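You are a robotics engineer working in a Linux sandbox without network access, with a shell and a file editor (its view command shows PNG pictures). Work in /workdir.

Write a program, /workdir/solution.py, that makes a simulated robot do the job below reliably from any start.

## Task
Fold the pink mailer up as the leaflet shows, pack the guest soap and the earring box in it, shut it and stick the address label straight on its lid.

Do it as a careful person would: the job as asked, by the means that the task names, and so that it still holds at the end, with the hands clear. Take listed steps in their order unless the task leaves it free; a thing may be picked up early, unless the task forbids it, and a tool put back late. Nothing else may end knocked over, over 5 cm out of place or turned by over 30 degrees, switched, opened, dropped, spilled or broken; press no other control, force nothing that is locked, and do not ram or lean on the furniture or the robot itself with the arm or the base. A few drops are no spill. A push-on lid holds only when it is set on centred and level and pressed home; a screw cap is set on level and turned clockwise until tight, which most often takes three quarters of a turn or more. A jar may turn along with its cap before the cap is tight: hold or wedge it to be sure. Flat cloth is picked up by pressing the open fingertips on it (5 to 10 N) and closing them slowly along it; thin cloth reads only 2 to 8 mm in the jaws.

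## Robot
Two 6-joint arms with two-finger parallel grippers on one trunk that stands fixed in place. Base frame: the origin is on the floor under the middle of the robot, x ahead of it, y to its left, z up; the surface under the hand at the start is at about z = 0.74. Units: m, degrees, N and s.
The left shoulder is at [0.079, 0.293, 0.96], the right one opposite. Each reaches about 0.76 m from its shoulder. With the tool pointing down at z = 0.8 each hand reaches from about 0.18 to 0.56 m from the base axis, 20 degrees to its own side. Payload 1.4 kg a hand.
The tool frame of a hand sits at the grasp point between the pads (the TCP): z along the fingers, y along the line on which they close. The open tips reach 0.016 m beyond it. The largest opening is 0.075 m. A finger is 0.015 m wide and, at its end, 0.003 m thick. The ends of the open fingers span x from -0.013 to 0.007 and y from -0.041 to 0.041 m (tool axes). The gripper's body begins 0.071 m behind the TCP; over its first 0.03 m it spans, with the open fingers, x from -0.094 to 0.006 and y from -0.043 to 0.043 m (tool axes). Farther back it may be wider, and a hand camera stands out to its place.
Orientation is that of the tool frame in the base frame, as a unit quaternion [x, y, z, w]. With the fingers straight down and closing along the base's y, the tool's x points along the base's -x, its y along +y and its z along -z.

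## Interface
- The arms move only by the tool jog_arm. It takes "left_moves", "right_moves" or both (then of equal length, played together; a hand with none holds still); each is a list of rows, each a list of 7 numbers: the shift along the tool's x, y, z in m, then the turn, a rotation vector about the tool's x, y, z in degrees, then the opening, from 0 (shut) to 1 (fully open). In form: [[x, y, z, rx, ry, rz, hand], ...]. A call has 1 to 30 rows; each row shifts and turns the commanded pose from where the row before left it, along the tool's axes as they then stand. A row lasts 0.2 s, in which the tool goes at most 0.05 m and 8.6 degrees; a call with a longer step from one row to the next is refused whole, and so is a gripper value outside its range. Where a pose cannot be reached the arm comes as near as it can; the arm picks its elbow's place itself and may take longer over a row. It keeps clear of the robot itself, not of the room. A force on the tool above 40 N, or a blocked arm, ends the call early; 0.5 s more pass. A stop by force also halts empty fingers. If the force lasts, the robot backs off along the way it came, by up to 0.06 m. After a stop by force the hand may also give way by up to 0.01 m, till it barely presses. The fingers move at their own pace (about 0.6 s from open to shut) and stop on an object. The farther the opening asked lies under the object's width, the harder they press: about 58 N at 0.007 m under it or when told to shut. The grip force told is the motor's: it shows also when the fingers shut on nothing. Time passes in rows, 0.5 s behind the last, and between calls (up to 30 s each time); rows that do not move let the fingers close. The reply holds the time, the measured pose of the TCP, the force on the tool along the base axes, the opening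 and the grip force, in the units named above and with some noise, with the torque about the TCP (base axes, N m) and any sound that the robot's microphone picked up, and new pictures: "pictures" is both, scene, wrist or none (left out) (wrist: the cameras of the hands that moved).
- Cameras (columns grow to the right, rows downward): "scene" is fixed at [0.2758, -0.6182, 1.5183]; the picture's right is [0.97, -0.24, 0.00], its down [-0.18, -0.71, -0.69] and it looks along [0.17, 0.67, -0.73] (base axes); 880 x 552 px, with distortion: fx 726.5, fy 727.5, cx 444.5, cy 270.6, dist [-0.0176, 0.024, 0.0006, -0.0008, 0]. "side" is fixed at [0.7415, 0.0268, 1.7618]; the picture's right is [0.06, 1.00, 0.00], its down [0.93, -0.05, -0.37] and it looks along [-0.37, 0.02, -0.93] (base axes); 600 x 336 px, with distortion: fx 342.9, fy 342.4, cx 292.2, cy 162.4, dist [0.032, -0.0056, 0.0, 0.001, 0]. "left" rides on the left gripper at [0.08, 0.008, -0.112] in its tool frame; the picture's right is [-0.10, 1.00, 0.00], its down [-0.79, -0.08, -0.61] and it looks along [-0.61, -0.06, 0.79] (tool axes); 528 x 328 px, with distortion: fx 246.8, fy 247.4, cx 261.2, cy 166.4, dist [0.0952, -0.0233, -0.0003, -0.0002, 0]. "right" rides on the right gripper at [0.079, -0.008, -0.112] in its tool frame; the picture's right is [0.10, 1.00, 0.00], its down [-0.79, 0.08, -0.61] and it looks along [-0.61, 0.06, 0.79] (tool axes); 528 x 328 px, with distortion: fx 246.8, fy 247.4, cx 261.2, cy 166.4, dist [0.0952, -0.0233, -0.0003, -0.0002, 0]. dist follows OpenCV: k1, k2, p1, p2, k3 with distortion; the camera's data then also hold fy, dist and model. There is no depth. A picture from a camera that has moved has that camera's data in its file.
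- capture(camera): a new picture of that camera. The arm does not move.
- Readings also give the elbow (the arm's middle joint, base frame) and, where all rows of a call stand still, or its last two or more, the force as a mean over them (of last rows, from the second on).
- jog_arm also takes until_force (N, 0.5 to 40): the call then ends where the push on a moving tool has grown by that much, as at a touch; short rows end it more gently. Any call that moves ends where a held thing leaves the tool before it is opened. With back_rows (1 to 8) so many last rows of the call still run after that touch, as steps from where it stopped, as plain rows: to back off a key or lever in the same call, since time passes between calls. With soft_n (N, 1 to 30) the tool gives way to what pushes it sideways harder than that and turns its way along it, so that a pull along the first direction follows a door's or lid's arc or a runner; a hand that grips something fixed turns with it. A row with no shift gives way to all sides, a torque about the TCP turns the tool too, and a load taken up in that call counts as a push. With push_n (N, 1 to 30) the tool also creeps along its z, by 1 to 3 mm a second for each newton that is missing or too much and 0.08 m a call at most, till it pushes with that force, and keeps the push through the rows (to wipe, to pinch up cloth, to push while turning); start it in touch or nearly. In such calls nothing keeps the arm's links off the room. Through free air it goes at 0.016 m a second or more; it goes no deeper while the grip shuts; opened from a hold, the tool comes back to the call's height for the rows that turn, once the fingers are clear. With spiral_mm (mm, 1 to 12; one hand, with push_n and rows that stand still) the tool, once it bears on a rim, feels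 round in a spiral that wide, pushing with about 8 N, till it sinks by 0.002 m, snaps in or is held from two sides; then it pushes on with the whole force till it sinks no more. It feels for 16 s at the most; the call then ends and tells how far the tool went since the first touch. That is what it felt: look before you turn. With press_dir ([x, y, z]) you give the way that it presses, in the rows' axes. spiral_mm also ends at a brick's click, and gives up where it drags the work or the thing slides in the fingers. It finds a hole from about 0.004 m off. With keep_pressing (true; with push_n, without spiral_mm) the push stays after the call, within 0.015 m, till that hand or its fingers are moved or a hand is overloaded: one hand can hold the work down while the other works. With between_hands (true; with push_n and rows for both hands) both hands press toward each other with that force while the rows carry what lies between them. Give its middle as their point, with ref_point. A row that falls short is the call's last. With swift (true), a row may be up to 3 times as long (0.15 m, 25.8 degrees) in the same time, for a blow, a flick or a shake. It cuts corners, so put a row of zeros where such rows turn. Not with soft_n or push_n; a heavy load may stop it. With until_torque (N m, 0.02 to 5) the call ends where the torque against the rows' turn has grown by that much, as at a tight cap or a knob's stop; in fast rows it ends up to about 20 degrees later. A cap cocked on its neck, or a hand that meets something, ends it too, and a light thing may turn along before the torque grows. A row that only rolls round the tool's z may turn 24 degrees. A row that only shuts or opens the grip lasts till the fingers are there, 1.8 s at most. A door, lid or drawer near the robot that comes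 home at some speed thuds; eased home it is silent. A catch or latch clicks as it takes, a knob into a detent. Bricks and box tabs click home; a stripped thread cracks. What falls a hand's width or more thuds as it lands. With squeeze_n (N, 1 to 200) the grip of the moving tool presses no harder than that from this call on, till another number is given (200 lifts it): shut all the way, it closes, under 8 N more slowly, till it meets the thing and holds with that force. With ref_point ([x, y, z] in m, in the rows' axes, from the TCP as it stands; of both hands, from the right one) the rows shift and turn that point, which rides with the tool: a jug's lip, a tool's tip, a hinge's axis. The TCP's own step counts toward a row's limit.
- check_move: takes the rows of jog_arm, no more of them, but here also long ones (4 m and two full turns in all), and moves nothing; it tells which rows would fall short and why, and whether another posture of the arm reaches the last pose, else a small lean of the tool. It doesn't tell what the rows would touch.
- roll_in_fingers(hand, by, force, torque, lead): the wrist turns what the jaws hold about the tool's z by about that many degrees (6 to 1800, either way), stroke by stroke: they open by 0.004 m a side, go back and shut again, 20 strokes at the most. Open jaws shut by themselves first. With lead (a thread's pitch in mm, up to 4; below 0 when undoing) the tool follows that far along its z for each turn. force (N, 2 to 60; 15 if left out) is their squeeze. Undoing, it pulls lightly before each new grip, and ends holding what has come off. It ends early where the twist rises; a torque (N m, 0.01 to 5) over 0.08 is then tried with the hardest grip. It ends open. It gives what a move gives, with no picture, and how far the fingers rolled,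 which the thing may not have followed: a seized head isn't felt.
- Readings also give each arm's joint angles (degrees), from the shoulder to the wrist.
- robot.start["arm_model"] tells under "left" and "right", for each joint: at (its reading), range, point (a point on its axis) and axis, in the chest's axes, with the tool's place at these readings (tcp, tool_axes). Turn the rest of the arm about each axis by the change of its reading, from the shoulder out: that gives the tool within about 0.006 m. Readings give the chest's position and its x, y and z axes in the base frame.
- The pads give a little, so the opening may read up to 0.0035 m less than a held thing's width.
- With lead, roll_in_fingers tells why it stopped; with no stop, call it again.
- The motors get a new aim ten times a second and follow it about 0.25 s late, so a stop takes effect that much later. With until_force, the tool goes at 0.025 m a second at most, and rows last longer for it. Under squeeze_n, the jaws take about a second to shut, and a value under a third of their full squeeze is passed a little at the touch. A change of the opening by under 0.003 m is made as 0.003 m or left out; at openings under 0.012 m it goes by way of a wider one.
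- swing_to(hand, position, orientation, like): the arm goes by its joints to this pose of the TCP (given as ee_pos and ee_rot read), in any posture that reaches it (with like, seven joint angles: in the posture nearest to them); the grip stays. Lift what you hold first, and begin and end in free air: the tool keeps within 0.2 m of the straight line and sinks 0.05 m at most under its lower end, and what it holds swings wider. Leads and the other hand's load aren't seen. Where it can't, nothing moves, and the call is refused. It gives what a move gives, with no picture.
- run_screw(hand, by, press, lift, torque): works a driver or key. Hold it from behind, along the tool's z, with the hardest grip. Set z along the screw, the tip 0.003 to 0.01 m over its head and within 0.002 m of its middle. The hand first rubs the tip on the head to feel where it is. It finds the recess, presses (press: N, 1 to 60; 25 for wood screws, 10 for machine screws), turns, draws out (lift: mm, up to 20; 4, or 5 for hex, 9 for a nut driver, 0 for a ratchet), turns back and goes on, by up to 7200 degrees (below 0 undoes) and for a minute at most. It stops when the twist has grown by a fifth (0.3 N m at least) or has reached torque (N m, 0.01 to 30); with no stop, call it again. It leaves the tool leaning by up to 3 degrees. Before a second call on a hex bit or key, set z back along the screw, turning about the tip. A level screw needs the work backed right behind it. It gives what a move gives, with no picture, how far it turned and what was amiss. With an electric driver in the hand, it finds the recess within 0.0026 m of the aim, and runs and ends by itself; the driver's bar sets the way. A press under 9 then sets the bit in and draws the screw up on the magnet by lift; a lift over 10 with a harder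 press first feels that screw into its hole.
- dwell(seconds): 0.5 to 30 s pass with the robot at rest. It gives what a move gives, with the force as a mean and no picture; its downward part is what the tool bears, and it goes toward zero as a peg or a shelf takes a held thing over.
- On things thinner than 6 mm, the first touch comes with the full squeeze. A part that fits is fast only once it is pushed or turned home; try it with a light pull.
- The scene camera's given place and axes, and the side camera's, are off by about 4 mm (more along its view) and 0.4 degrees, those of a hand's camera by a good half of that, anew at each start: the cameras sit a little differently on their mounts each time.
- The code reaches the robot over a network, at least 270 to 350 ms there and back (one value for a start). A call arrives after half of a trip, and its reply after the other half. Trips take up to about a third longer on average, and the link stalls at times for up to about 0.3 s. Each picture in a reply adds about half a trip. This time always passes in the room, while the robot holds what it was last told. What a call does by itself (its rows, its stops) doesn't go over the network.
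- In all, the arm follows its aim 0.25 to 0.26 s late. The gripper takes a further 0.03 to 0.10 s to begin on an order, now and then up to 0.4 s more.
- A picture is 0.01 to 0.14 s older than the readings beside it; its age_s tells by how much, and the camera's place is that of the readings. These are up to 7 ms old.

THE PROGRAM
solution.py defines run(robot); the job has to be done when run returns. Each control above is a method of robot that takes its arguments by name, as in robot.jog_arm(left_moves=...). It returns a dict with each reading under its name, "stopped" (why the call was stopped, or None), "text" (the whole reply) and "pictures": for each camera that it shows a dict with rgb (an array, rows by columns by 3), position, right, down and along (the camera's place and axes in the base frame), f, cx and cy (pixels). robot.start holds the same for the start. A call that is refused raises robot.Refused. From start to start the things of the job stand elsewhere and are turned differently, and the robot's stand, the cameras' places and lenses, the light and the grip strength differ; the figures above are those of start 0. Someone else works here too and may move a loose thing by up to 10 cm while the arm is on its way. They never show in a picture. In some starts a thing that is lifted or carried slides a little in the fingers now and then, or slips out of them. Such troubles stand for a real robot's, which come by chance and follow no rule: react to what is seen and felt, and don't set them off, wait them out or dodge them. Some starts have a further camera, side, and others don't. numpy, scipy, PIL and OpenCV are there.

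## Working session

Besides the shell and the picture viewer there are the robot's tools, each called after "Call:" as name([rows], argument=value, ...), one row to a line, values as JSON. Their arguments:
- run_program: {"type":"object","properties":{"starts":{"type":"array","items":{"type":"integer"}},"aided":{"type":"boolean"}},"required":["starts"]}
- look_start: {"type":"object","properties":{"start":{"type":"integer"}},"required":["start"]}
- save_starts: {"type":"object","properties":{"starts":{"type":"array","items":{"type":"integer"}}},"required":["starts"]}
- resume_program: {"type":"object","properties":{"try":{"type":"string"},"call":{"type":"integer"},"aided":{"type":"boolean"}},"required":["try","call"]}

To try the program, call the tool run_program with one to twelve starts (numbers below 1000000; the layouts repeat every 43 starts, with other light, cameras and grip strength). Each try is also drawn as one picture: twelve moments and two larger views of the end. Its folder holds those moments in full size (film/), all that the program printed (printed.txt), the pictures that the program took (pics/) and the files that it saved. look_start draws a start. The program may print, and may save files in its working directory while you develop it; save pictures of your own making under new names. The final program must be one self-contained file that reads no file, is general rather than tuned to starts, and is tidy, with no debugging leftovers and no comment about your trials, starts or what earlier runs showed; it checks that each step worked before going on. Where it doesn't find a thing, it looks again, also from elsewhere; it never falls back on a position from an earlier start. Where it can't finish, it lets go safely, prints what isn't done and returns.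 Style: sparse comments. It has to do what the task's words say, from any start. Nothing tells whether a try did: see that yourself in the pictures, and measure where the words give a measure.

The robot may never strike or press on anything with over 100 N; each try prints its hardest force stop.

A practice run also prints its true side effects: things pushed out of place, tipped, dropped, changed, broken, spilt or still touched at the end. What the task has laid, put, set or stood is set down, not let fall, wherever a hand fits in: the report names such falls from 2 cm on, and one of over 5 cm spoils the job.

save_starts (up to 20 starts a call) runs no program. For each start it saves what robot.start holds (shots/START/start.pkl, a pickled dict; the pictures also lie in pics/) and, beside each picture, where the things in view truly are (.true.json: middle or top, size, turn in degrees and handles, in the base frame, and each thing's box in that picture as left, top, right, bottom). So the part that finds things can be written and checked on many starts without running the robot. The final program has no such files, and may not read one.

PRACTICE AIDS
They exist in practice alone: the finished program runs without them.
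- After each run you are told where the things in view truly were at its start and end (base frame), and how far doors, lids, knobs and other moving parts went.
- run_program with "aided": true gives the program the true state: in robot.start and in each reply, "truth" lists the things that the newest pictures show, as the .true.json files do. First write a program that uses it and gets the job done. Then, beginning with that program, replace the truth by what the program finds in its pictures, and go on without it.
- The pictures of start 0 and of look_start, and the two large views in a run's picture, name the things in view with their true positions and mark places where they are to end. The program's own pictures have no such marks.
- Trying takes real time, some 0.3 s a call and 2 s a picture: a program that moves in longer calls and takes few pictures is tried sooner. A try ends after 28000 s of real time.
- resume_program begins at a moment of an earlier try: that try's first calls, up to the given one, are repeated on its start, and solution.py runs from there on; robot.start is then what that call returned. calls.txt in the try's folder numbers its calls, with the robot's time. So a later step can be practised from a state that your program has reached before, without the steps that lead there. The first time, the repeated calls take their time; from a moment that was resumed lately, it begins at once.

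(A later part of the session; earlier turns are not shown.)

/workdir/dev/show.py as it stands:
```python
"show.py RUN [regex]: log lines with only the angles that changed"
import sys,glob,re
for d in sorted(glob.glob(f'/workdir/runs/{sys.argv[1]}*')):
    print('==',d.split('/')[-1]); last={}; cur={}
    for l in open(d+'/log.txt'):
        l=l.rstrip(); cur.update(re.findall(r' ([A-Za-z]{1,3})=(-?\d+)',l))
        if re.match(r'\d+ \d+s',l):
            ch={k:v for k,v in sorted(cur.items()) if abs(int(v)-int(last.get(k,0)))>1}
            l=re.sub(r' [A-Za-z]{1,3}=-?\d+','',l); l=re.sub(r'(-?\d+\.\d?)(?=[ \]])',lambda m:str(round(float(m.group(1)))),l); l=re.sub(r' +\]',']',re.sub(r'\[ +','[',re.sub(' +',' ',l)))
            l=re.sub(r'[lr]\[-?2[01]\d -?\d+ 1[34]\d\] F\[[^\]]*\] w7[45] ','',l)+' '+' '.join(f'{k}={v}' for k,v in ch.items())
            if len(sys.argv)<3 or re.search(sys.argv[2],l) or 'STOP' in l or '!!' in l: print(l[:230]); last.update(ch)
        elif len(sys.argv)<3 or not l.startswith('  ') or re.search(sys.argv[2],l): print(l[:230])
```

```bash
cd /workdir; for n in 20 18 4 6 61 63 13 0; do echo "== $n"; sed -n '/   plan/,$p' runs/041_start$n/log.txt | sed -E 's/ [A-Za-z]{1,3}=-?[0-9]+//g; s/ M\([^)]*\)//; s/  +/ /g; s/^[0-9]+ [0-9]+s //' | awk '/^go:/{printf "%s", substr($0,7); next} {print}' | grep -vE '^(clear|attempt|label_look|settle|wall)' | sed -E 's/([0-9])\.[0-9]? /\1 /g' | cut -c1-170 | head -24; done
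```

```text
== 20
 plan [ 0 9 -2.6] [-10 0 0.] [420 -25.] -75
 label fit [-1 1 2 0 0 -0.2] 0.98
pinch_label:543 r[ 30 -18 82.6] F[-3 -4 3] w24 label(0,-0,76,0,t0)
pinch_label:544 r[ 29 -19 78 ] F[-1 -1 2] w24 label(0,-0,75,0,t0)
pinch_label:545 r[ 29 -19 76.4] F[ 1 -1 3] w0 label(0,-0,78,0,t0)
r[ 29 -19 103.1] F[ 2 2 -4] w0 label(0,-2,92,3,t24) up 0 up 26 m [ 4 -3 6.] tilt 24 0
 FREE True
label:90 r[ 32 -30 127.6] F[ 3 3 -4] w0 label(2,-12,117,2,t24)
== 18
 plan [ 2 9 -3.6] [ 9 -2 1 ] [420 -25.] -90
 label fit [ 5 3 2 0 0 -0.2] 1.0
pinch_label:543 r[-25 -22 78.3] F[ 0 -2 3] w23 label(-0,0,76,-0,t0)
pinch_label:544 r[-27 -20 79.6] F[1 0 0] w23.6
pinch_label:545 r[-28 -20 79 ] F[ 1 -1 0] w0 label(1,2,81,-0,t6)
r[-28 -19 107.4] F[-2 2 -5] w0 label(-0,0,97,-4,t29) up 0 up 28 m [ 4 1 -8.] tilt 29 0
 FREE True
label:90 r[-31 -30 131.5] F[-1 3 -3] w0 label(-2,-11,121,-3,t30)
== 4
 plan [ 0 9 -2.6] [10 0 0.] [420 -25.] -105
 label fit [ 6 -2 0 0 0 -1 ] 0.98
pinch_label:543 r[ 15 -21 81.4] F[ 1 -2 4] w24.1
pinch_label:544 r[ 14 -19 79 ] F[ 1 -1 2] w24.1
pinch_label:545 r[ 14 -20 75.9] F[-2 0 0] w0 label(-0,0,78,-0,t0) feeder(-0,50,37,-0,t0)
r[ 13 -26 79.5] F[ -1 6 -13] w0 label(0,-6,79,-0,t0) feeder(1,43,37,-0,t0) up 0 up 3 m [-9 15 -9.] tilt 0 0
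r[ 13 -25 81 ] F[ 1 0 -14] w0 label(0,-6,80,-0,t0) feeder(1,43,38,-0,t0) up 6 up 5 m [-22 14 -14.] tilt 0 0
r[ 13 -20 91.4] F[ 0 4 -15] w0 label(0,-1,88,-0,t5) feeder(0,45,43,-0,t5) up 12 up 15 m [-41 6 -27.] tilt 5 5
r[ 16 -25 75.8] F[ -1 -15 8] w0 label(0,-6,79,-0,t0) feeder(1,43,38,-0,t0) back 8 up -0 m [-6 13 13.] tilt 0 0
r[ 16 -25 79.5] F[ -1 3 -12] w0 label(1,-6,79,1,t0) feeder(1,44,37,1,t0) lift up 3 m [ -3 -3 -50.] tilt 0 0
r[ 17 -23 76.1] F[ -3 -11 2] w0 label(2,-6,79,1,t0) feeder(1,45,37,1,t0) roll 12 up -0 m [ 1 -77 0.] tilt 0 0
r[ 16 -23 76.1] F[ 3 -16 6] w0 label(1,-5,78,1,t0) unroll up 0 m [ 6 24 34.] tilt 0 0
r[ 15 -25 79.7] F[ -2 5 -13] w0 label(2,-6,79,1,t0) feeder(1,44,37,1,t0) lift up 3 m [-7 15 -4.] tilt 0 0
r[ 18 -22 75.8] F[ 3 -13 7] w0 label(3,-3,79,1,t0) feeder(2,47,37,1,t0) roll -12 up -0 m [-22 106 34.] tilt 0 0
r[ 13 -19 79.7] F[ 0 1 -4] w0 label(-2,-3,85,4,t32) feeder(2,47,37,2,t0) unroll up 3 m [ 5 -4 0.] tilt 32 0
r[ 14 -19 104.4] F[-2 0 -2] w0 label(-1,-2,109,4,t28) lift up 28 m [ 4 -2 -4.] tilt 28 0
 FREE True
label:90 r[ 12 -29 130 ] F[ 0 3 -4] w0 label(-3,-12,135,4,t28)
== 6
 plan [-2 9 -2.5] [-9 -2 0.7] [460 -25.] -90
 label fit [ 0 -0 1 0 0 -0.4] 0.98
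pinch_label:543 r[ 12 -21 78.9] F[ 2 -1 -2] w24.1
pinch_label:544 r[ 13 -20 78.8] F[-1 -2 2] w24.1
pinch_label:545 r[ 16 -20 76.1] F[ 3 -2 -1] w0 label(1,1,78,-0,t0) feeder(1,51,37,-0,t0)
r[ 16 -19 77.9] F[ 0 -1 0] w0 label(0,1,81,-0,t2) roll -12 up 1 m [ -4 13 -27.] tilt 2 0
r[ 16 -19 78.2] F[-3 0 3] w0 label(1,-2,86,2,t46) unroll up 2 m [-4 -6 -5.] tilt 46 0
r[ 15 -19 102.3] F[ 2 1 -4] w0 label(0,-2,110,2,t45) lift up 26 m [-6 -6 -1.] tilt 45 0
 FREE True
label:90 r[ 14 -31 126.2] F[ 0 1 -3] w0 label(-1,-14,135,2,t45)
== 61
 plan [ 2 9 -3.6] [ 9 -2 1 ] [420 -25.] -90
 label fit [ 6 4 2 0 0 -0.4] 0.99
pinch_label:543 r[ 3 -24 79.9] F[ 0 -2 3] w24 label(0,0,76,0,t0)
pinch_label:544 r[ 2 -23 77.1] F[ 1 -4 3] w24 label(0,0,74,0,t0)
pinch_label:545 r[ 4 -25 77.1] F[ -3 -10 2] w0 label(1,1,80,0,t0) feeder(1,50,37,0,t0)
r[ 4 -26 76.4] F[ 2 -10 3] w0 label(0,1,79,0,t0) feeder(1,50,38,0,t0) roll -12 up -1 m [ -8 125 -4.] tilt 0 0
r[ 5 -23 78.1] F[ 1 4 -8] w0 label(4,3,80,2,t0) feeder(2,52,37,2,t0) unroll up 1 m [ 1 -14 -31.] tilt 0 0
r[ 2 -29 83.1] F[ 1 6 -18] w0 label(2,-5,82,2,t1) feeder(-0,44,38,2,t1) lift up 5 m [ -8 -10 -39.] tilt 1 1
r[ 6 -25 77.7] F[-3 -8 -3] w0 label(2,-2,81,2,t0) feeder(1,47,37,2,t0) roll 12 up 1 m [ 14 -115 16.] tilt 0 0
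r[ 7 -27 76.8] F[ -1 -15 8] w0 label(2,-2,80,2,t0) unroll up -0 m [-11 16 37.] tilt 0 0
r[ 4 -28 84.2] F[ 0 5 -16] w0 label(3,-4,84,3,t2) feeder(-0,44,39,3,t2) lift up 7 m [-14 -17 -42.] tilt 2 2
r[ 8 -25 78.3] F[ 1 -9 4] w0 label(4,1,81,5,t3) feeder(2,50,41,5,t3) roll -17 up 0 m [-20 125 -9.] tilt 3 3
r[ 9 -25 77.4] F[ 4 5 -9] w0 label(8,-1,80,5,t0) feeder(3,49,37,5,t0) unroll up 0 m [ 5 -26 -30.] tilt 0 0
r[ 3 -29 84.3] F[ 1 6 -17] w0 label(3,-6,84,4,t2) feeder(-1,42,39,4,t2) lift up 7 m [ -8 -25 -36.] tilt 2 2
r[ 7 -26 77.3] F[-3 -6 -2] w2 label(4,-4,81,4,t0) feeder(-1,45,38,4,t0) roll 17 up 0 m [ 16 -128 21.] tilt 0 0
r[ 6 -27 76.3] F[ 0 -13 7] w0 label(1,-4,80,3,t0) feeder(-1,46,37,3,t0) unroll up -0 m [-15 7 40.] tilt 0 0
r[ 1 -29 83.9] F[ 0 5 -17] w0 label(1,-7,84,4,t2) feeder(-3,42,39,4,t2) lift up 6 m [ -9 -19 -35.] tilt 2 2
r[ 3 -21 85.9] F[ 1 -2 7] w0 label(-2,3,89,8,t18) feeder(-1,47,37,5,t0) roll -22 up 7 m [-3 14 7.] tilt 18 0
r[ 0 -19 82.1] F[ 0 1 -1] w0 label(-7,3,85,10,t15) unroll up 5 m [ 6 -1 -7.] tilt 15 0
r[ -1 -19 104.9] F[-1 2 -4] w0 label(-7,3,107,10,t14) lift up 27 m [ 5 -0 -4.] tilt 14 0
 FREE True
label:90 r[ -3 -31 128.2] F[-2 2 -3] w0 label(-8,-9,129,10,t13)
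== 63
 plan [ 0 9 -2.6] [-10 0 0.] [420 -25.] -75
 label fit [ 0 0 3 0 0 -0.4] 0.95
pinch_label:543 r[-30 -19 82.5] F[-1 -3 4] w23 label(0,0,76,0,t0)
pinch_label:544 r[-30 -19 77.7] F[ 0 -3 2] w23 label(0,0,75,0,t0)
pinch_label:545 r[-30 -20 76.1] F[ 0 -1 1] w0 label(0,0,78,0,t0)
r[-29 -20 76.8] F[3 3 0] w0 roll -12 up 0 m [ 2 120 18.] tilt 0 0
r[-28 -21 76.6] F[-4 -5 3] w0 unroll up 0 m [ -5 -5 -40.] tilt 0 0
r[-28 -23 80.4] F[ 2 12 -10] w0 label(0,-2,79,-1,t0) feeder(-0,47,37,-1,t0) lift up 4 m [-10 15 46.] tilt 0 0
r[-31 -21 78.2] F[ 1 -15 6] w0 label(0,-2,81,-1,t0) roll 12 up 1 m [ 3 -9 -7.] tilt 0 0
r[-31 -19 76.6] F[ 1 0 -3] w0 label(-1,-0,78,-1,t0) unroll up 0 m [ 0 4 -1.] tilt 0 0
r[-29 -24 80.1] F[ 3 11 -14] w0 label(-2,-4,79,-1,t0) feeder(-1,44,37,-1,t0) lift up 4 m [-8 12 29.] tilt 0 0
r[-32 -22 76.4] F[ 3 -4 1] w1 label(-2,-4,78,-1,t0) roll -17 up -0 m [ -2 146 10.] tilt 0 0
r[-31 -22 75.9] F[ -4 -10 4] w0 label(-0,-3,78,-1,t0) feeder(-0,45,37,-1,t0) unroll up -0 m [ 5 -8 -32.] tilt 0 0
r[-30 -24 79.8] F[ 3 10 -14] w0 label(-2,-4,79,-2,t0) feeder(-0,42,37,-1,t0) lift up 3 m [-10 9 43.] tilt 0 0
r[-33 -23 78.8] F[ 0 -13 5] w0 label(-2,-4,82,-2,t0) roll 17 up 1 m [ 12 -13 12.] tilt 0 0
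r[-30 -19 79.5] F[ 2 0 -4] w0 label(2,-1,80,-2,t5) feeder(-1,43,37,-2,t0) unroll up 3 m [9 4 1.] tilt 5 0
r[-30 -19 103.7] F[ 2 3 -4] w0 label(2,-1,100,-2,t13) lift up 27 m [7 1 5.] tilt 13 0
 FREE True
label:90 r[-28 -30 127.7] F[ 0 4 -4] w0 label(1,-11,125,-3,t14)
== 13
 plan [ 0 9 -2.6] [10 0 0.] [420 -25.] -90
 label fit [ 2 -0 5 0 0 -0.7] 0.77
pinch_label:543 r[ 1 -20 77.6] F[ 1 -3 3] w23.8
pinch_label:544 r[ 0 -20 77.9] F[ 1 -2 2] w23.8
pinch_label:545 r[ 0 -20 75.7] F[ 3 -4 3] w0 label(-0,0,78,0,t0)
r[ 0 -20 75.7] F[ 3 -4 3] w0 label(-0,1,78,0,t0) light up 0 m [-7 22 31.] tilt 0 0
r[ -0 -22 78.7] F[ -3 7 -15] w0 label(1,0,79,1,t0) feeder(1,50,37,1,t0) light up up 2 m [ -9 9 -57.] tilt 0 0
r[ -0 -24 79.3] F[ -2 8 -17] w0 label(1,-2,79,1,t0) feeder(1,48,37,1,t0) light up up 3 m [-11 20 -49.] tilt 0 0
r[ 3 -22 75.6] F[ 4 -10 5] w0 label(1,-2,78,1,t0) back up -0 m [-8 27 31.] tilt 0 0
r[ 2 -22 75.7] F[-4 1 1] w0 roll 12 up -0 m [ -3 -106 0.] tilt 0 0
r[ 2 -22 75.9] F[ 6 -9 2] w0 unroll up 0 m [ 0 30 33.] tilt 0 0
r[ 0 -24 79.4] F[ -1 5 -14] w0 label(2,-2,79,1,t0) feeder(1,48,38,1,t0) lift up 3 m [-18 18 -55.] tilt 0 0
r[ 4 -22 75.8] F[ 4 -11 2] w0 label(2,-2,78,2,t0) feeder(1,48,38,2,t0) roll -12 up -0 m [ -1 119 0.] tilt 0 0
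r[ 4 -22 76.4] F[-2 -2 -6] w0 label(3,-2,78,2,t0) feeder(1,48,37,2,t0) unroll up 0 m [ -1 12 -24.] tilt 0 0
r[ 2 -23 80.3] F[ -1 5 -18] w0 label(3,-2,80,2,t1) feeder(1,48,38,2,t1) lift up 4 m [-15 18 -56.] tilt 1 1
r[ 4 -22 75.8] F[-3 -1 -1] w1 label(4,-3,79,2,t0) feeder(2,47,37,2,t0) roll 17 up -0 m [ -2 -119 12.] tilt 0 0
r[ 3 -22 75.7] F[ 3 -7 1] w0 label(2,-1,78,1,t0) feeder(1,48,37,1,t0) unroll up 0 m [-6 18 -4.] tilt 0 0
r[ 1 -23 80.1] F[ -1 6 -16] w0 label(3,-2,80,2,t0) feeder(1,48,38,2,t0) lift up 4 m [-17 20 -59.] tilt 0 0
r[ 2 -22 78.3] F[ 4 -10 4] w1 label(-0,-1,80,2,t3) feeder(-1,48,40,2,t3) roll -17 up 2 m [ -5 118 -10.] tilt 3 3
r[ 4 -22 76.3] F[-3 1 -6] w0 label(4,-1,78,2,t0) feeder(1,48,37,2,t0) unroll up 0 m [ -1 -2 -45.] tilt 0 0
r[ 2 -24 79.2] F[ -2 7 -17] w0 label(3,-2,79,2,t0) feeder(1,48,38,2,t0) lift up 3 m [-15 15 -54.] tilt 0 0
r[ 4 -22 75.9] F[-2 0 0] w3 label(4,-3,79,2,t0) feeder(2,47,37,2,t0) roll 22 up -0 m [ 2 -130 21.] tilt 0 0
r[ 1 -21 75.9] F[ 6 -6 2] w0 label(2,-1,78,1,t0) feeder(0,49,37,1,t0) unroll up 0 m [-1 21 27.] tilt 0 0
r[ 0 -24 79.9] F[ -1 6 -16] w0 label(2,-2,80,2,t0) feeder(1,47,38,2,t0) lift up 4 m [-18 19 -50.] tilt 0 0
== 0
 plan [ 0 9 -2.6] [-10 0 0.] [420 -25.] -75
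 label fit [ 0 -0 0 0 0 -0.8] 0.98
pinch_label:543 r[ -2 -20 80.7] F[ 0 -2 3] w23.6
pinch_label:544 r[ 0 -19 78.5] F[-1 -1 3] w23.6
pinch_label:545 r[ -0 -20 77.6] F[0 2 2] w0 label(0,0,78,-0,t0)
r[ 1 -19 81.3] F[ 0 2 -4] w20 label(0,0,75,-0,t0) open up 3 m [ 7 -1 -1.] tilt 0 0
r[ 0 -20 79 ] F[2 1 0] w0 label(0,0,78,-0,t0) close 6 up 1 m [ 1 7 41.] tilt 0 0
r[ 0 -24 81.2] F[ 0 10 -9] w0 label(-1,-5,79,-1,t0) feeder(-0,46,37,-1,t0) lift up 3 m [ -6 -10 15.] tilt 0 0
r[ 0 -20 69.1] F[-1 -1 3] w20 label(-1,-5,75,-1,t0) open up -8 m [-8 5 4.] tilt 0 0
r[ 0 -19 76.3] F[-1 -7 4] w0 label(-1,-4,78,-1,t0) close -5 up -1 m [ 1 2 -19.] tilt 0 0
r[ 1 -25 79.8] F[ 0 8 -15] w0 label(-2,-10,79,-2,t0) feeder(-0,40,37,-2,t0) lift up 2 m [-8 -6 18.] tilt 0 0
r[ -2 -21 76.5] F[ -1 -13 6] w0 label(-2,-6,78,-2,t0) feeder(-1,44,37,-2,t0) roll 12 up -1 m [ -6 -122 -19.] tilt 0 0
r[ -2 -21 77.5] F[ 1 2 -6] w0 label(-3,-5,78,-2,t0) feeder(-1,45,37,-2,t0) unroll up -0 m [ 3 11 48.] tilt 0 0
r[ -1 -26 79.9] F[ 1 9 -16] w0 label(-4,-10,79,-3,t0) feeder(-1,39,37,-3,t0) lift up 2 m [-5 -7 20.] tilt 0 0
r[ -3 -24 77.1] F[ 3 -7 0] w0 label(-4,-9,79,-3,t0) feeder(-1,41,37,-3,t0) roll -12 up -0 m [ 6 123 8.] tilt 0 0
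r[ -2 -23 76.5] F[ -3 -14 7] w0 label(-3,-9,78,-2,t0) feeder(-1,42,37,-2,t0) unroll up -1 m [ -4 -11 -56.] tilt 0 0
r[ -1 -26 79.9] F[ 1 9 -15] w0 label(-3,-11,79,-3,t0) feeder(-1,39,37,-3,t0) lift up 2 m [-5 3 27.] tilt 0 0
r[ -4 -22 76.8] F[ -3 -15 6] w2 label(-4,-8,78,-3,t0) feeder(-1,42,37,-3,t0) roll 17 up -1 m [ -11 -133 -32.] tilt 0 0
r[ -5 -21 77.2] F[ 1 1 -3] w0 label(-6,-6,78,-4,t0) feeder(-2,43,37,-4,t0) unroll up -0 m [-4 24 45.] tilt 0 0
r[ -4 -27 79.6] F[ -1 9 -15] w0 label(-6,-12,79,-5,t0) feeder(-1,38,37,-5,t0) lift up 2 m [-4 13 33.] tilt 0 0
r[ -5 -24 76.8] F[ 3 -10 -1] w2 label(-6,-11,79,-5,t0) roll -17 up -1 m [ 19 125 -1.] tilt 0 0
r[ -3 -24 76.6] F[ -3 -11 6] w0 label(-3,-10,78,-4,t0) feeder(-0,40,37,-4,t0) unroll up -0 m [ -5 -7 -54.] tilt 0 0
r[ -2 -27 79.5] F[ 1 8 -16] w0 label(-4,-12,79,-5,t0) feeder(-1,37,37,-5,t0) lift up 2 m [-3 6 27.] tilt 0 0
r[ -5 -24 76.8] F[ -2 -11 3] w3 label(-4,-10,78,-5,t0) feeder(-0,40,38,-5,t0) roll 22 up -1 m [ -3 -137 -15.] tilt 0 0
```

```bash
cd /workdir; for n in 20 4 13 6 61 63; do python3 dev/show.py 041_start$n | awk '/^==/{print} /fold_front:255/{f=1} /fold_front_ear/{f=0} f' | grep -vE 'clear|attempt|settle|TROUBLE' | sed -E 's/^([0-9]+) [0-9]+s fold_front/\1 /; s/STOP row.*limit at/STOP/' | cut -c1-150; done
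```

```text
== 041_start20
41 :255 r[25 79 4] F[3 1 24] w0 M(7,2,-1) 
42 127s catch:201 l[-48 -85 3] F[1 0 8] w75 M(7,2,-1) 
43 :266 l[-47 -21 126] F[2 1 -1] w75 r[25 77 4] F[-1 3 21] w0 M(6,2,-1,t4) B=4
44 :270 l[-40 -75 24] F[-3 -5 3] w75 r[25 80 5] F[1 -3 21] w0 M(6,2,-1,t4) 
45 :273 r[31 23 3] F[2 1 25] w0 M(9,7,-2) F=8
46 :279 l[-37 -12 56] F[1 -3 3] w30 r[30 20 3] F[0 1 22] w0 M(5,10,-5) B=6 F=109
47 :285 l[-34 3 34] F[-3 -4 10] w24 r[28 19 7] F[2 1 7] w0 M(7,3,-2) STOP 46 F=150 LFE=-41 RFE=-41
== 041_start4
42 :255 r[25 79 3] F[1 -3 17] w0 M(0,-5,-1) 
43 130s catch:201 l[-46 -84 4] F[3 1 15] w74 M(0,-5,-1) 
44 :266 l[-43 -18 126] F[1 0 -3] w74 r[26 77 2] F[2 2 20] w0 M(-2,-4,-2) 
45 :270 l[-37 -68 31] F[-2 -3 3] w74 r[26 79 2] F[0 0 19] w0 M(-2,-4,-2) 
46 :273 r[31 23 2] F[2 -2 22] w0 M(-1,-4,-2) 
47 :279 l[-35 -2 62] F[-1 -2 1] w30 r[34 20 2] F[-1 1 20] w0 M(0,-5,-1) 
50 :255 r[24 78 2] F[0 -4 18] w0 M(0,-5,-1) 
51 158s catch:201 l[-46 -84 4] F[-2 -2 13] w75 M(0,-5,-1) 
52 :266 l[-45 -22 126] F[1 1 -1] w75 r[24 76 2] F[0 -2 17] w0 M(0,-4,-2,t5) B=5
53 :270 l[-37 -73 26] F[-2 -5 3] w75 r[24 77 3] F[0 -3 17] w0 M(0,-4,-2,t5) 
54 :273 r[31 23 2] F[1 1 23] w0 M(3,-4,-2) F=10
55 :279 l[-36 -13 57] F[0 -3 4] w30 r[29 23 2] F[0 2 19] w0 M(-1,2,-4) B=7 F=110
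56 :285 l[-13 3 21] F[0 -6 25] w25 r[30 20 2] F[0 1 20] w0 M(1,-5,-1) F=161 LFE=-77 RFE=-77
57 180s let_up:225 l[-33 -69 92] F[1 4 -1] w25 r[30 21 2] F[-1 -1 18] w0 M(1,-5,-1) F=85 LFE=-38 RFE=-38
== 041_start13
43 :255 r[27 79 6] F[4 0 25] w0 M(7,-17,-2) 
44 127s catch:201 l[-46 -85 5] F[3 0 20] w74 M(7,-17,-2) 
45 :266 l[-42 -17 130] F[3 3 0] w74 r[28 77 5] F[1 4 22] w0 M(6,-17,-2) 
46 :270 l[-36 -67 31] F[-2 -3 3] w74 r[27 80 6] F[1 -1 22] w0 M(6,-17,-2) 
47 :273 r[30 24 5] F[3 0 24] w0 M(7,-17,-2) 
48 :279 l[-35 -3 63] F[-3 -4 1] w30 r[32 21 4] F[2 1 23] w0 M(7,-17,-2) 
51 :255 r[26 78 6] F[3 0 24] w0 M(7,-17,-2) 
52 155s catch:201 l[-47 -84 6] F[-1 -2 18] w75 M(7,-17,-2) 
53 :266 l[-40 -18 130] F[3 4 -1] w75 r[27 76 5] F[0 3 22] w0 M(6,-17,-3,t2) B=2
54 :270 l[-37 -77 24] F[-3 -6 1] w75 r[26 79 7] F[1 -2 22] w0 M(6,-17,-3,t2) 
55 :273 r[32 22 5] F[2 1 23] w0 M(9,-11,-3) F=5
56 :279 l[-35 -3 64] F[-1 -2 0] w30 r[30 19 4] F[2 5 24] w0 M(5,-8,-8) B=4
59 :255 l[-198 -68 139] F[0 4 -1] w75 r[27 79 5] F[2 2 23] w0 M(10,-16,-2,t4) 
60 183s catch:201 l[-48 -86 5] F[1 0 22] w75 M(10,-16,-2,t1) B=1
61 :266 l[-46 -26 125] F[1 1 -3] w75 r[27 79 6] F[3 1 23] w0 M(10,-4,-2,t39) B=39 F=15 LW=3 RW=3
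62 :270 l[-36 -65 32] F[-1 -3 1] w75 r[27 79 6] F[1 2 22] w0 M(10,-16,-2,t9) B=9 F=7
63 :273 r[28 23 5] F[4 -1 26] w0 M(9,-16,-2) F=15 LW=1 RW=1
64 :279 l[-36 -13 57] F[-2 -7 3] w31 r[31 21 4] F[2 2 24] w0 M(9,-14,-3) B=11 F=116
65 :285 l[-34 1 35] F[-1 -1 7] w25 r[28 23 8] F[0 4 7] w0 M(10,-16,-2) STOP 53 F=150 LFE=-43 RFE=-43
== 041_start6
43 :255 r[24 78 3] F[1 -3 21] w0 M(-8,-1,1) 
44 132s catch:201 l[-47 -84 4] F[-2 -2 13] w75 M(-8,-1,1) 
45 :266 l[-42 -18 128] F[0 1 -3] w75 r[23 77 3] F[-1 -3 18] w0 M(-9,-1,1,t2) B=2
46 :270 l[-38 -79 23] F[2 -4 3] w75 r[23 79 4] F[1 -3 18] w0 M(-9,-1,1,t1) 
47 :273 r[30 23 3] F[1 3 21] w0 M(-5,10,-1) 
48 :279 l[-35 -3 61] F[-1 -2 0] w30 r[28 11 3] F[0 1 21] w0 M(-8,-3,1) 
51 :255 r[24 79 3] F[1 -3 21] w0 M(-8,-2,1,t3) 
52 161s catch:201 l[-47 -85 4] F[2 1 13] w75 M(-8,-2,1,t1) 
53 :266 l[-49 -28 125] F[-1 -1 -4] w75 r[23 78 3] F[1 1 19] w0 M(-8,12,0,t42) B=42 F=6 LW=2 RW=3
54 :270 l[-37 -67 30] F[-2 -3 1] w75 r[24 80 3] F[-1 2 19] w0 M(-8,-1,0,t11) B=11 F=1
55 :273 r[29 24 3] F[1 -3 20] w0 M(-6,-1,0) F=14 RW=1
56 :279 l[-38 -13 58] F[-2 -7 2] w30 r[29 22 2] F[-1 4 20] w0 M(-9,3,-1) F=114 LW=0
57 :285 l[-16 3 22] F[3 -7 24] w24 r[28 22 3] F[0 1 20] w0 M(-8,-1,0) F=161 LFE=-76 RFE=-76
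58 183s let_up:225 l[-32 -68 90] F[2 3 -2] w24 r[28 23 3] F[0 1 20] w0 M(-8,-1,0) F=85 LFE=-39 RFE=-39
== 041_start61
39 :255 r[26 78 1] F[-1 -1 15] w0 M(-9,0,2) 
40 119s catch:201 l[-46 -84 6] F[-2 -1 12] w75 M(-9,0,2) 
41 :266 l[-41 -19 130] F[0 0 -2] w75 r[26 76 1] F[-1 0 13] w0 M(-9,1,2,t1) 
42 :270 l[-35 -67 33] F[-2 -2 2] w75 r[27 78 1] F[0 -2 12] w0 M(-9,1,2,t1) 
43 :273 r[32 23 1] F[0 -2 19] w0 M(-5,0,2) B=2
44 :279 l[-36 -4 65] F[-2 -3 1] w31 r[29 21 1] F[-1 0 17] w0 M(-9,0,2) 
47 :255 r[26 79 0] F[-1 2 19] w0 M(-9,0,2,t2) 
48 147s catch:201 l[-46 -85 6] F[1 1 13] w75 M(-9,0,2,t1) 
49 :266 l[-44 -21 130] F[0 0 -1] w75 r[27 78 0] F[-1 4 17] w0 M(-9,1,1,t6) B=6
50 :270 l[-36 -70 32] F[-2 -3 2] w75 r[28 80 1] F[-2 1 15] w0 M(-9,1,1,t7) 
51 :273 r[30 22 1] F[0 -1 15] w0 M(-6,0,1) F=10
52 :279 l[-35 -4 65] F[-3 -3 0] w30 r[28 24 1] F[-1 2 16] w0 M(-12,7,-2) B=9 F=5
55 :255 r[27 77 1] F[-1 -4 14] w0 M(-10,-0,2,t9) RW=2
56 175s catch:201 l[-47 -84 6] F[0 -1 11] w75 M(-9,-1,2,t1) B=1
57 :266 l[-44 -23 130] F[0 -1 -4] w75 r[27 76 1] F[-1 -1 13] w0 M(-10,12,2,t41) B=41 F=12 LW=2
58 :270 l[-34 -69 33] F[-1 -2 1] w75 r[27 77 1] F[-1 -2 13] w0 M(-10,-0,2,t10) B=10 F=7
59 :273 r[32 22 1] F[-1 2 20] w0 M(-9,-1,2) F=16
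60 :279 l[-35 -8 63] F[-2 -4 2] w30 r[33 24 1] F[-2 0 17] w0 M(-11,3,-1) B=12 F=114 LW=0 RW=0
61 :285 l[-24 12 35] F[0 0 5] w27 r[31 24 4] F[1 0 5] w0 M(-9,-1,2) STOP 50 F=156 LFE=-61 RFE=-61
== 041_start63
41 :255 r[24 78 5] F[2 -2 21] w0 M(3,1,-1) 
42 128s catch:201 l[-48 -84 2] F[-2 -2 6] w75 M(3,1,-1) 
43 :266 l[-46 -21 125] F[0 -1 -2] w75 r[25 77 5] F[1 2 21] w0 M(2,2,-2,t5) B=6
44 :270 l[-39 -76 25] F[-3 -5 2] w75 r[25 78 5] F[0 1 20] w0 M(2,2,-2,t5) 
45 :273 r[30 24 4] F[1 0 24] w0 M(4,8,-3) F=9
46 :279 l[-37 -11 59] F[-3 -7 1] w30 r[29 19 3] F[1 2 22] w0 M(1,11,-6) B=8 F=109
47 :285 l[-20 3 20] F[2 -6 26] w24 r[30 14 3] F[2 1 21] w0 M(3,2,-2) F=162 LFE=-78 RFE=-78
48 150s let_up:225 l[-34 -69 89] F[2 3 -1] w24 r[29 16 4] F[0 -1 21] w0 M(3,2,-2) F=86 LFE=-39 RFE=-39
== 041_start61
39 :255 r[26 78 1] F[-1 -1 15] w0 M(-9,0,2) 
40 119s catch:201 l[-46 -84 6] F[-2 -1 12] w75 M(-9,0,2) 
41 :266 l[-41 -19 130] F[0 0 -2] w75 r[26 76 1] F[-1 0 13] w0 M(-9,1,2,t1) 
42 :270 l[-35 -67 33] F[-2 -2 2] w75 r[27 78 1] F[0 -2 12] w0 M(-9,1,2,t1) 
43 :273 r[32 23 1] F[0 -2 19] w0 M(-5,0,2) B=2
44 :279 l[-36 -4 65] F[-2 -3 1] w31 r[29 21 1] F[-1 0 17] w0 M(-9,0,2) 
47 :255 r[26 79 0] F[-1 2 19] w0 M(-9,0,2,t2) 
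48 147s catch:201 l[-46 -85 6] F[1 1 13] w75 M(-9,0,2,t1) 
49 :266 l[-44 -21 130] F[0 0 -1] w75 r[27 78 0] F[-1 4 17] w0 M(-9,1,1,t6) B=6
50 :270 l[-36 -70 32] F[-2 -3 2] w75 r[28 80 1] F[-2 1 15] w0 M(-9,1,1,t7) 
51 :273 r[30 22 1] F[0 -1 15] w0 M(-6,0,1) F=10
52 :279 l[-35 -4 65] F[-3 -3 0] w30 r[28 24 1] F[-1 2 16] w0 M(-12,7,-2) B=9 F=5
55 :255 r[27 77 1] F[-1 -4 14] w0 M(-10,-0,2,t9) RW=2
56 175s catch:201 l[-47 -84 6] F[0 -1 11] w75 M(-9,-1,2,t1) B=1
57 :266 l[-44 -23 130] F[0 -1 -4] w75 r[27 76 1] F[-1 -1 13] w0 M(-10,12,2,t41) B=41 F=12 LW=2
58 :270 l[-34 -69 33] F[-1 -2 1] w75 r[27 77 1] F[-1 -2 13] w0 M(-10,-0,2,t10) B=10 F=7
59 :273 r[32 22 1] F[-1 2 20] w0 M(-9,-1,2) F=16
60 :279 l[-35 -8 63] F[-2 -4 2] w30 r[33 24 1] F[-2 0 17] w0 M(-11,3,-1) B=12 F=114 LW=0 RW=0
61 :285 l[-24 12 35] F[0 0 5] w27 r[31 24 4] F[1 0 5] w0 M(-9,-1,2) STOP 50 F=156 LFE=-61 RFE=-61
== 041_start63
41 :255 r[24 78 5] F[2 -2 21] w0 M(3,1,-1) 
42 128s catch:201 l[-48 -84 2] F[-2 -2 6] w75 M(3,1,-1) 
43 :266 l[-46 -21 125] F[0 -1 -2] w75 r[25 77 5] F[1 2 21] w0 M(2,2,-2,t5) B=6
44 :270 l[-39 -76 25] F[-3 -5 2] w75 r[25 78 5] F[0 1 20] w0 M(2,2,-2,t5) 
45 :273 r[30 24 4] F[1 0 24] w0 M(4,8,-3) F=9
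46 :279 l[-37 -11 59] F[-3 -7 1] w30 r[29 19 3] F[1 2 22] w0 M(1,11,-6) B=8 F=109
47 :285 l[-20 3 20] F[2 -6 26] w24 r[30 14 3] F[2 1 21] w0 M(3,2,-2) F=162 LFE=-78 RFE=-78
48 150s let_up:225 l[-34 -69 89] F[2 3 -1] w24 r[29 16 4] F[0 -1 21] w0 M(3,2,-2) F=86 LFE=-39 RFE=-39
```

```bash
cd /workdir; cat dev/sim.py
```

```text
"dev only: rough local stand-in (own MuJoCo model) for trying motions quickly"
import sys; sys.path.insert(0,'/workdir/dev')
from core import *
import mujoco, common, copy
LONG={'front':'front wall','back':'back wall','lid':'lid','tuck':'tuck flap'}
for h in HANDS:
    for a,b in (('front ear','front ear'),('back ear','back ear'),('lid wing','wing'),('outer wall','wall'),('wall top','top'),('inner wall','inner')): LONG[f'{h} {b}']=f'{h} {a}'
S=lambda v:' '.join(f'{x:.7g}' for x in np.ravel(v))
quat=lambda R:Rotation.from_matrix(R).as_quat()[[3,0,1,2]]
KPM=0.0065; SAT=float(__import__('os').environ.get('SAT',12))
K=vec(270,400,300,17,14,9); PHI=vec(.05,.2,.1,.6,.6,.7)
def prism(shape,z0,z1): return np.array([(x,y,z) for x,y in shape for z in (z0,z1)])/1000
class Sim:
    class Refused(Exception): pass
    links=0
    def trace(s,names,calls):
        for n in names: print(n,' '.join(f'{np.degrees(q[s.hq[s.names.index(n)]]):.0f}' for c,t,q in s.frames if c in calls))
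    clearance=staticmethod(lambda *a:(999,))
    def __init__(s,start=20,M=None,seed=0,err=0.0,keep=0.55,mu=1.3,mucard=0.35,tc=0.006,errors=None,things=None,angles=None,impratio=10,noslip=0,low=0,spin=0.01,pics=False):
        st,TR=common.load(start); s.rng=rng=np.random.default_rng(seed); s.st=st; s.keep=keep; s.pics=pics
        class R: start=st
        rig=Rig(R); s.arms=rig.arms; s.aim=dict(rig.aim); s.q={h:s.arms[h].solve(s.aim[h],rig.joints(h)) for h in HANDS}
        s.err=errors or {h:rng.normal(size=6)*err*vec(.4,.3,.3,1,1,1) for h in HANDS}
        t=TR['pink mailer']; M=flat_pose(1000*t['centre'][0],1000*t['centre'][1],t['yaw']) if M is None else M
        A=[];W=[];ACT=[]
        def mesh(n,V): A.append(f'<mesh name="{n}" vertex="{S(V)}"/>'); return f'type="mesh" mesh="{n}"'
        def panel(name,origin):
            par,pt,ax,shape=PANELS[name]; o=np.zeros(2) if par is None else np.array(pt,float); sh=np.array(shape,float); sh[:,0]=np.clip(sh[:,0],-220,220); sh[:,1]*=.985 if 'top' in name else 1
            area=cv2.contourArea(sh.astype(np.float32))*1e-6; n=name.replace(' ','_')
            if par is None: x=f'<body name="base" pos="{S(at(M,(0,0,1.5))/1000)}" quat="{S(quat(M[:3,:3]))}"><freejoint/>'
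            else:
                d=(sh-o)@np.cross(Z,ax)[:2]; L=np.ptp(sh[abs(d)<.01]@ax[:2]); k=KPM*L*(0.5 if 'inner' in name or 'top' in name else 1)
                x=f'<body name="{n}" pos="{S(np.r_[o-origin,0]/1000)}"><joint name="{n}" axis="{S(ax)}" range="{low} 172" stiffness="{k}" damping="{k*0.01}" armature="2e-5" solreflimit="0.004 1"/>'
            G=mesh(n,prism(sh-o,-1.5,1.5)) if par else 'type="box" size=".0933 .0515 .0015"'
            x+=f'<geom name="{n}" {G} mass="{area*0.45}" friction="{mucard}" rgba=".9 .6 .7 1" contype="1" conaffinity="7"/>'
            return x+''.join(panel(c,o) for c in PANELS if PANELS[c][0]==name)+'</body>'
        W.append(panel('base',np.zeros(2)))
        s.things=things or {n:flat_pose(1000*TR[n]['centre'][0],1000*TR[n]['centre'][1],TR[n]['yaw']) for n in ('guest soap','earring box')}
        for n,size,m,c in (('guest soap',(35,22.5,9),.06,'.9 .8 .3 1'),('earring box',(25,25,9),.02,'.2 .6 .6 1')):
            T=s.things[n]; W.append(f'<body name="{n}" pos="{S(at(T,(0,0,9))/1000)}" quat="{S(quat(T[:3,:3]))}"><freejoint/><geom name="{n}" type="box" size="{S(vec(*size)/1000)}" mass="{m}" friction="0.5" rgba="{c}" contype="1" conaffinity="7"/></body>')
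        for h in HANDS:
            arm=s.arms[h]; x='';last=np.zeros(3); P=arm.points
            for i in range(6):
                x+=f'<body gravcomp="1" pos="{S((P[i]-last)/1000)}"><joint name="{h}{i}" axis="{S(arm.axes[i])}" ref="{arm.home[i]}" armature="{(.2,.2,.1,.01,.005,.003)[i]}" damping="{K[i]*0.08}" frictionloss="{K[i]*np.radians(PHI[i])}" solreffriction="0.004 1" solimpfriction="0.99 0.999 0.001"/><inertial pos="0 0 0" mass="{(.5,1,1,.6,.4,.3)[i]}" diaginertia=".001 .001 .001"/>'; last=P[i]
                if 1<=i<5: x+=f'<geom name="{h} link{i}" type="capsule" fromto="0 0 0 {S((P[i+1]-P[i])/1000)}" size="0.036" class="arm" group="1"/>'
                ACT.append(f'<position joint="{h}{i}" kp="{K[i]}"/>')
            x+=f'<body name="{h}" gravcomp="1" pos="{S((arm.tool[:3,3]-last)/1000)}" quat="{S(quat(arm.tool[:3,:3]))}"><inertial pos="-.04 0 -.1" mass=".5" diaginertia=".001 .001 .001"/>'
            x+=f'<geom name="{h} palm" type="box" pos="-.044 0 -.086" size=".05 .043 .015" class="arm"/><geom name="{h} motor" type="cylinder" pos="-.043 0 -.134" size=".033 .033" class="arm"/><geom name="{h} cam" type="box" pos=".088 0 -.126" size=".014 .02 .012" class="arm"/><geom name="{h} stalk" type="capsule" fromto="0 0 -.125 .075 0 -.128" size=".007" class="arm"/>'
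            for k,sg in enumerate((1,-1)):
                x+=f'<body gravcomp="1"><joint name="{h}f{k}" type="slide" axis="0 {sg} 0" range="0 0.0375" armature="0.3" damping="100"/><inertial pos="0 0 -.03" mass=".05" diaginertia="1e-4 1e-4 1e-4"/>'
                for m,secs in enumerate((((16,-6,5.5,3),(11,-10,7,3.4),(0,-18,7,4.6),(-10,-24.5,7.5,6.4)),((-10,-24.5,7.5,6.4),(-71,-65,8,28)))):
                    V=[(xx,sg*y,z) for z,a,b,t in secs for xx in (a,b) for y in (0,t)]
                    x+=f'<geom name="{h} finger{k}{m}" {mesh(f"{h}{k}{m}",np.array(V)/1000)} class="arm"/>'
                x+='</body>'; ACT.append(f'<position joint="{h}f{k}" kp="16000" forcerange="-58 58"/>')
            W.append(x+'</body>'*7)
        EQ=''.join(f'<joint joint1="{h}f0" joint2="{h}f1" solref="0.004 1"/>' for h in HANDS)
        xml=f'''<mujoco><option timestep="0.001" integrator="implicitfast" cone="elliptic" impratio="{impratio}" noslip_iterations="{noslip}"><flag multiccd="enable"/></option>
<default><geom solref="{tc} 1" solimp="0.95 0.99 0.001"/><default class="arm"><geom contype="2" conaffinity="0" condim="4" friction="{mu} {spin}" rgba=".25 .25 .28 1" mass="0"/></default></default>
<asset>{''.join(A)}</asset><worldbody><geom name="table" type="plane" pos="0 0 .74" size="2 2 1" friction="0.35" contype="4" conaffinity="3" rgba=".8 .65 .4 1"/>{''.join(W)}</worldbody><equality>{EQ}</equality><actuator>{''.join(ACT)}</actuator></mujoco>'''
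        s.m=m=mujoco.MjModel.from_xml_string(xml); s.d=d=mujoco.MjData(m)
        s.names=[n for n in PANELS if n!='base']; s.hq=np.array([m.joint(n.replace(' ','_')).qposadr[0] for n in s.names]); s.hj=np.array([m.joint(n.replace(' ','_')).id for n in s.names]); s.rest=np.zeros(len(s.names))
        s.jq={h:np.array([m.joint(f'{h}{i}').qposadr[0] for i in range(6)]) for h in HANDS}; s.fq={h:m.joint(h+'f0').qposadr[0] for h in HANDS}
        s.lag={h:[] for h in HANDS}; s.gap={h:75. for h in HANDS}; s.gaim=dict(s.gap); s.squeeze={h:58 for h in HANDS}; s.latched=set(); s.sounds=[]; s.frames=[]; s.film=None; s.hits={}; s.peak=0
        for h in HANDS: d.qpos[s.jq[h]]=np.radians(s.q[h]+s.err[h]); d.qpos[s.fq[h]:s.fq[h]+2]=.0375
        for n,a in (angles or {}).items(): i=s.names.index(n); s.rest[i]=a; d.qpos[s.hq[i]]=np.radians(a)
        s.advance(0.3,s.q,s.q); s.start={**st,**s.reply()}; s.start['pictures']={}
    def advance(s,dur,q0,q1):
        m,d=s.m,s.d; n=int(round(dur/0.01))
        for i in range(n):
            for k,h in enumerate(HANDS):
                s.lag[h].append(q0[h]+(q1[h]-q0[h])*(i+1)/n); s.lag[h]=s.lag[h][-12:]; d.ctrl[8*k:8*k+6]=np.radians(s.lag[h][0]+s.err[h]); s.gap[h]+=np.clip(s.gaim[h]-s.gap[h],-1.25,1.25); d.ctrl[8*k+6:8*k+8]=(s.gap[h]-(3 if s.gaim[h]==0 else 0))/2000
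            a=np.degrees(d.qpos[s.hq]); m.qpos_spring[s.hq]=np.radians(a-SAT*np.tanh((a-s.rest)/SAT)); mujoco.mj_step(m,d,10); a=np.degrees(d.qpos[s.hq])
            free=np.array([n.split()[0] not in s.latched or n.split()[-1] not in('wall','top','inner') for n in s.names]) if s.latched else True
            s.rest=np.where(free,np.minimum(np.maximum(s.rest,np.where(a>9,s.keep*(a-9),-99)),a+9),s.rest)
            if i%5==0:
                for h in HANDS:
                    I=[s.names.index(f'{h} {x}') for x in('wall','top','inner')]
                    if h not in s.latched and a[I[0]]>80 and a[I].sum()>255:
                        x=at(panel_poses(dict(zip(s.names,a)))[h+' inner'],(SIDE[h]*221,0,1.5))
                        if abs(x[0])>85 and x[2]<6: s.latched.add(h); s.rest[I]=90; m.jnt_stiffness[s.hj[I]]*=20; m.dof_damping[m.jnt_dofadr[s.hj[I]]]*=40; m.dof_armature[m.jnt_dofadr[s.hj[I]]]=3e-4; s.sounds.append('click')
                for c in d.contact[:d.ncon] if s.film is not None else ():
                    a,b=sorted((m.geom(c.geom1).name,m.geom(c.geom2).name),key=lambda n:' ' not in n or not n.startswith(HANDS))
                    if a.startswith(HANDS) and ' ' in a: s.hits[(a.rstrip('01') if 'link' in a else a[:-1] if 'finger' in a else a,b)]=1
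        if s.film is not None: s.frames.append((len(s.film),d.time,d.qpos.copy()))
    def force(s,h):
        m,d=s.m,s.d; F=np.zeros(3); f=np.zeros(6)
        for i,c in enumerate(d.contact[:d.ncon]):
            for g,sg in ((c.geom1,-1),(c.geom2,1)):
                if m.geom(g).name.startswith(h+' '): mujoco.mj_contactForce(m,d,i,f); F+=sg*c.frame.reshape(3,3).T@f[:3]
        return F
    def body(s,n): b=s.d.body(n); return pose(b.xpos*1000,b.xmat.reshape(3,3))
    def mailer(s): return s.body('base')@pose((0,0,-1.5))
    def angles(s): return dict(zip(s.names,np.degrees(s.d.qpos[s.hq])))
    def reply(s,stopped=None):
        r=dict(clock=s.d.time,stopped=stopped,pictures={},text='')
        for h in HANDS:
            q=np.degrees(s.d.qpos[s.jq[h]])-s.err[h]; T=s.arms[h].forward(q)
            r.update({h+'_ee_pos':T[:3,3]/1000,h+'_ee_rot':Rotation.from_matrix(T[:3,:3]).as_quat(),h+'_joint angles':np.insert(q,2,0),h+'_contact_force':s.force(h),h+'_moment':np.zeros(3),h+'_width':2*s.d.qpos[s.fq[h]]})
        info=lambda n,T:dict(name=n,centre=T[:3,3]/1000,yaw=yaw_of(T),tilt=int(np.degrees(np.arccos(min(1,T[2,2])))))
        r['truth']=[info('pink mailer',s.body('base'))]+[info(n,s.body(n)) for n in s.things]+[dict(name='pink mailer '+LONG[n],now=a) for n,a in s.angles().items()]
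        if s.sounds: r['heard']=' '.join(s.sounds); s.sounds=[]
        if s.hits: r['hits']=' '.join(sorted(f"{a[0]}.{a.split()[1].replace('finger','f')}>{''.join(w[0] for w in b.split('_')).upper()+'g'*('wing' in b) if '_' in b else b[:5]}" for a,b in s.hits)); s.hits={}
        return r
    def jog_arm(s,left_moves=None,right_moves=None,pictures='none',squeeze_n=None):
        rows={h:v for h,v in zip(HANDS,(left_moves,right_moves)) if v}; n=len(next(iter(rows.values()))); assert 0<n<=30
        if s.film is not None: s.film.append(n)
        for h in rows:
            if squeeze_n: k=8*HANDS.index(h); s.m.actuator_forcerange[k+6:k+8]=vec(-1,1)*min(squeeze_n,58)
        s.advance(0.2,s.q,s.q); short=None; near=(999,)
        for i in range(n):
            q=dict(s.q)
            for h,v in rows.items():
                row=np.array(v[i]); assert np.linalg.norm(row[:3])<=0.05 and np.linalg.norm(row[3:6])<=8.6,row
                s.aim[h]=s.aim[h]@nudge(row[:6]*[1000,1000,1000,1,1,1]); s.gaim[h]=row[6]*75
                try: q[h]=s.arms[h].joints_for(s.aim[h],q[h],-0.3)
                except Unreachable: short=f'{h} row {i+1}'
            s.advance(0.2,s.q,q); s.q=q; near=min(near,s.clearance(s.arms,q,s.gap)+(i,)); s.peak=max(s.peak,*(np.linalg.norm(s.force(h)) for h in rows))
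        s.advance(0.45,s.q,s.q); r=s.reply(); s.advance(0.2,s.q,s.q)
        if short: r['out of reach']=short
        if s.peak>38: r['hits']=r.get('hits','')+f' FORCE {s.peak:.0f}'
        if near[0]<32: r['hits']=r.get('hits','')+f' NEAR {near}'
        s.peak=0
        return r
    def swing_to(s,**k): return s.reply()
    def dwell(s,seconds): s.advance(seconds,s.q,s.q); return s.reply()
    def save(s): return copy.deepcopy({k:getattr(s,k) for k in('aim','q','rest','gap','gaim','latched')}),s.d.qpos.copy(),s.m.jnt_stiffness.copy(),s.m.dof_damping.copy()
    def load(s,x): s.lag={h:[] for h in HANDS}; s.__dict__.update(copy.deepcopy(x[0])); s.d.qpos[:]=x[1]; s.d.qvel[:]=0; s.m.jnt_stiffness[:]=x[2]; s.m.dof_damping[:]=x[3]; s.advance(0.05,s.q,s.q)
    def rays(s,eye,V):
        n=len(V); g=np.zeros(n,np.int32); t=np.zeros(n); N=np.zeros(3*n)
        mujoco.mj_multiRay(s.m,s.d,eye/1000,V.ravel(),np.array([1,s.links,0,0,0,0],np.uint8),1,-1,g,t,N,n,10.); N=N.reshape(-1,3)
        return g,t,s.m.geom_rgba[g,:3]*(0.62+0.38*N@unit((-.3,.45,.8)))[:,None]*(g>=0)[:,None]
    def shot(s,M,target,frm,span=260,w=300,hh=225,dist=900):
        eye=at(M,np.array(target)+dist*unit(frm)); z=unit(at(M,target)-eye); x=unit(np.cross(z,Z)); y=np.cross(z,x)
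        u,v=np.meshgrid(np.arange(w)-w/2,np.arange(hh)-hh/2); V=z+(u[...,None]*x+v[...,None]*y)*span/w/dist
        g,t,c=s.rays(eye,V.reshape(-1,3)); im=(c.reshape(hh,w,3)*255).astype(np.uint8); g=g.reshape(hh,w)
        im[:-1,:-1][(g[:-1,:-1]!=g[1:,:-1])|(g[:-1,:-1]!=g[:-1,1:])]//=2
        return im
    def sheet(s,M,calls,target,frm,count=15,span=260,name='out/a.png'):
        F=[f for f in s.frames if f[0] in calls]; F=[F[i] for i in sorted(set(np.linspace(0,len(F)-1,count).round().astype(int)))]; keep=s.d.qpos.copy(); ims=[]
        for c,t,q in F:
            s.d.qpos[:]=q; mujoco.mj_kinematics(s.m,s.d); im=s.shot(M,target,frm,span); cv2.putText(im,f'{c} {t:.1f}',(4,14),0,.45,(255,255,0),1); ims.append(im)
        s.d.qpos[:]=keep; mujoco.mj_forward(s.m,s.d); W=5 if len(ims)>12 else 4; ims+=[ims[0]*0]*(-len(ims)%W)
        common.save('/workdir/'+name,np.vstack([np.hstack(ims[i:i+W]) for i in range(0,len(ims),W)]))
```

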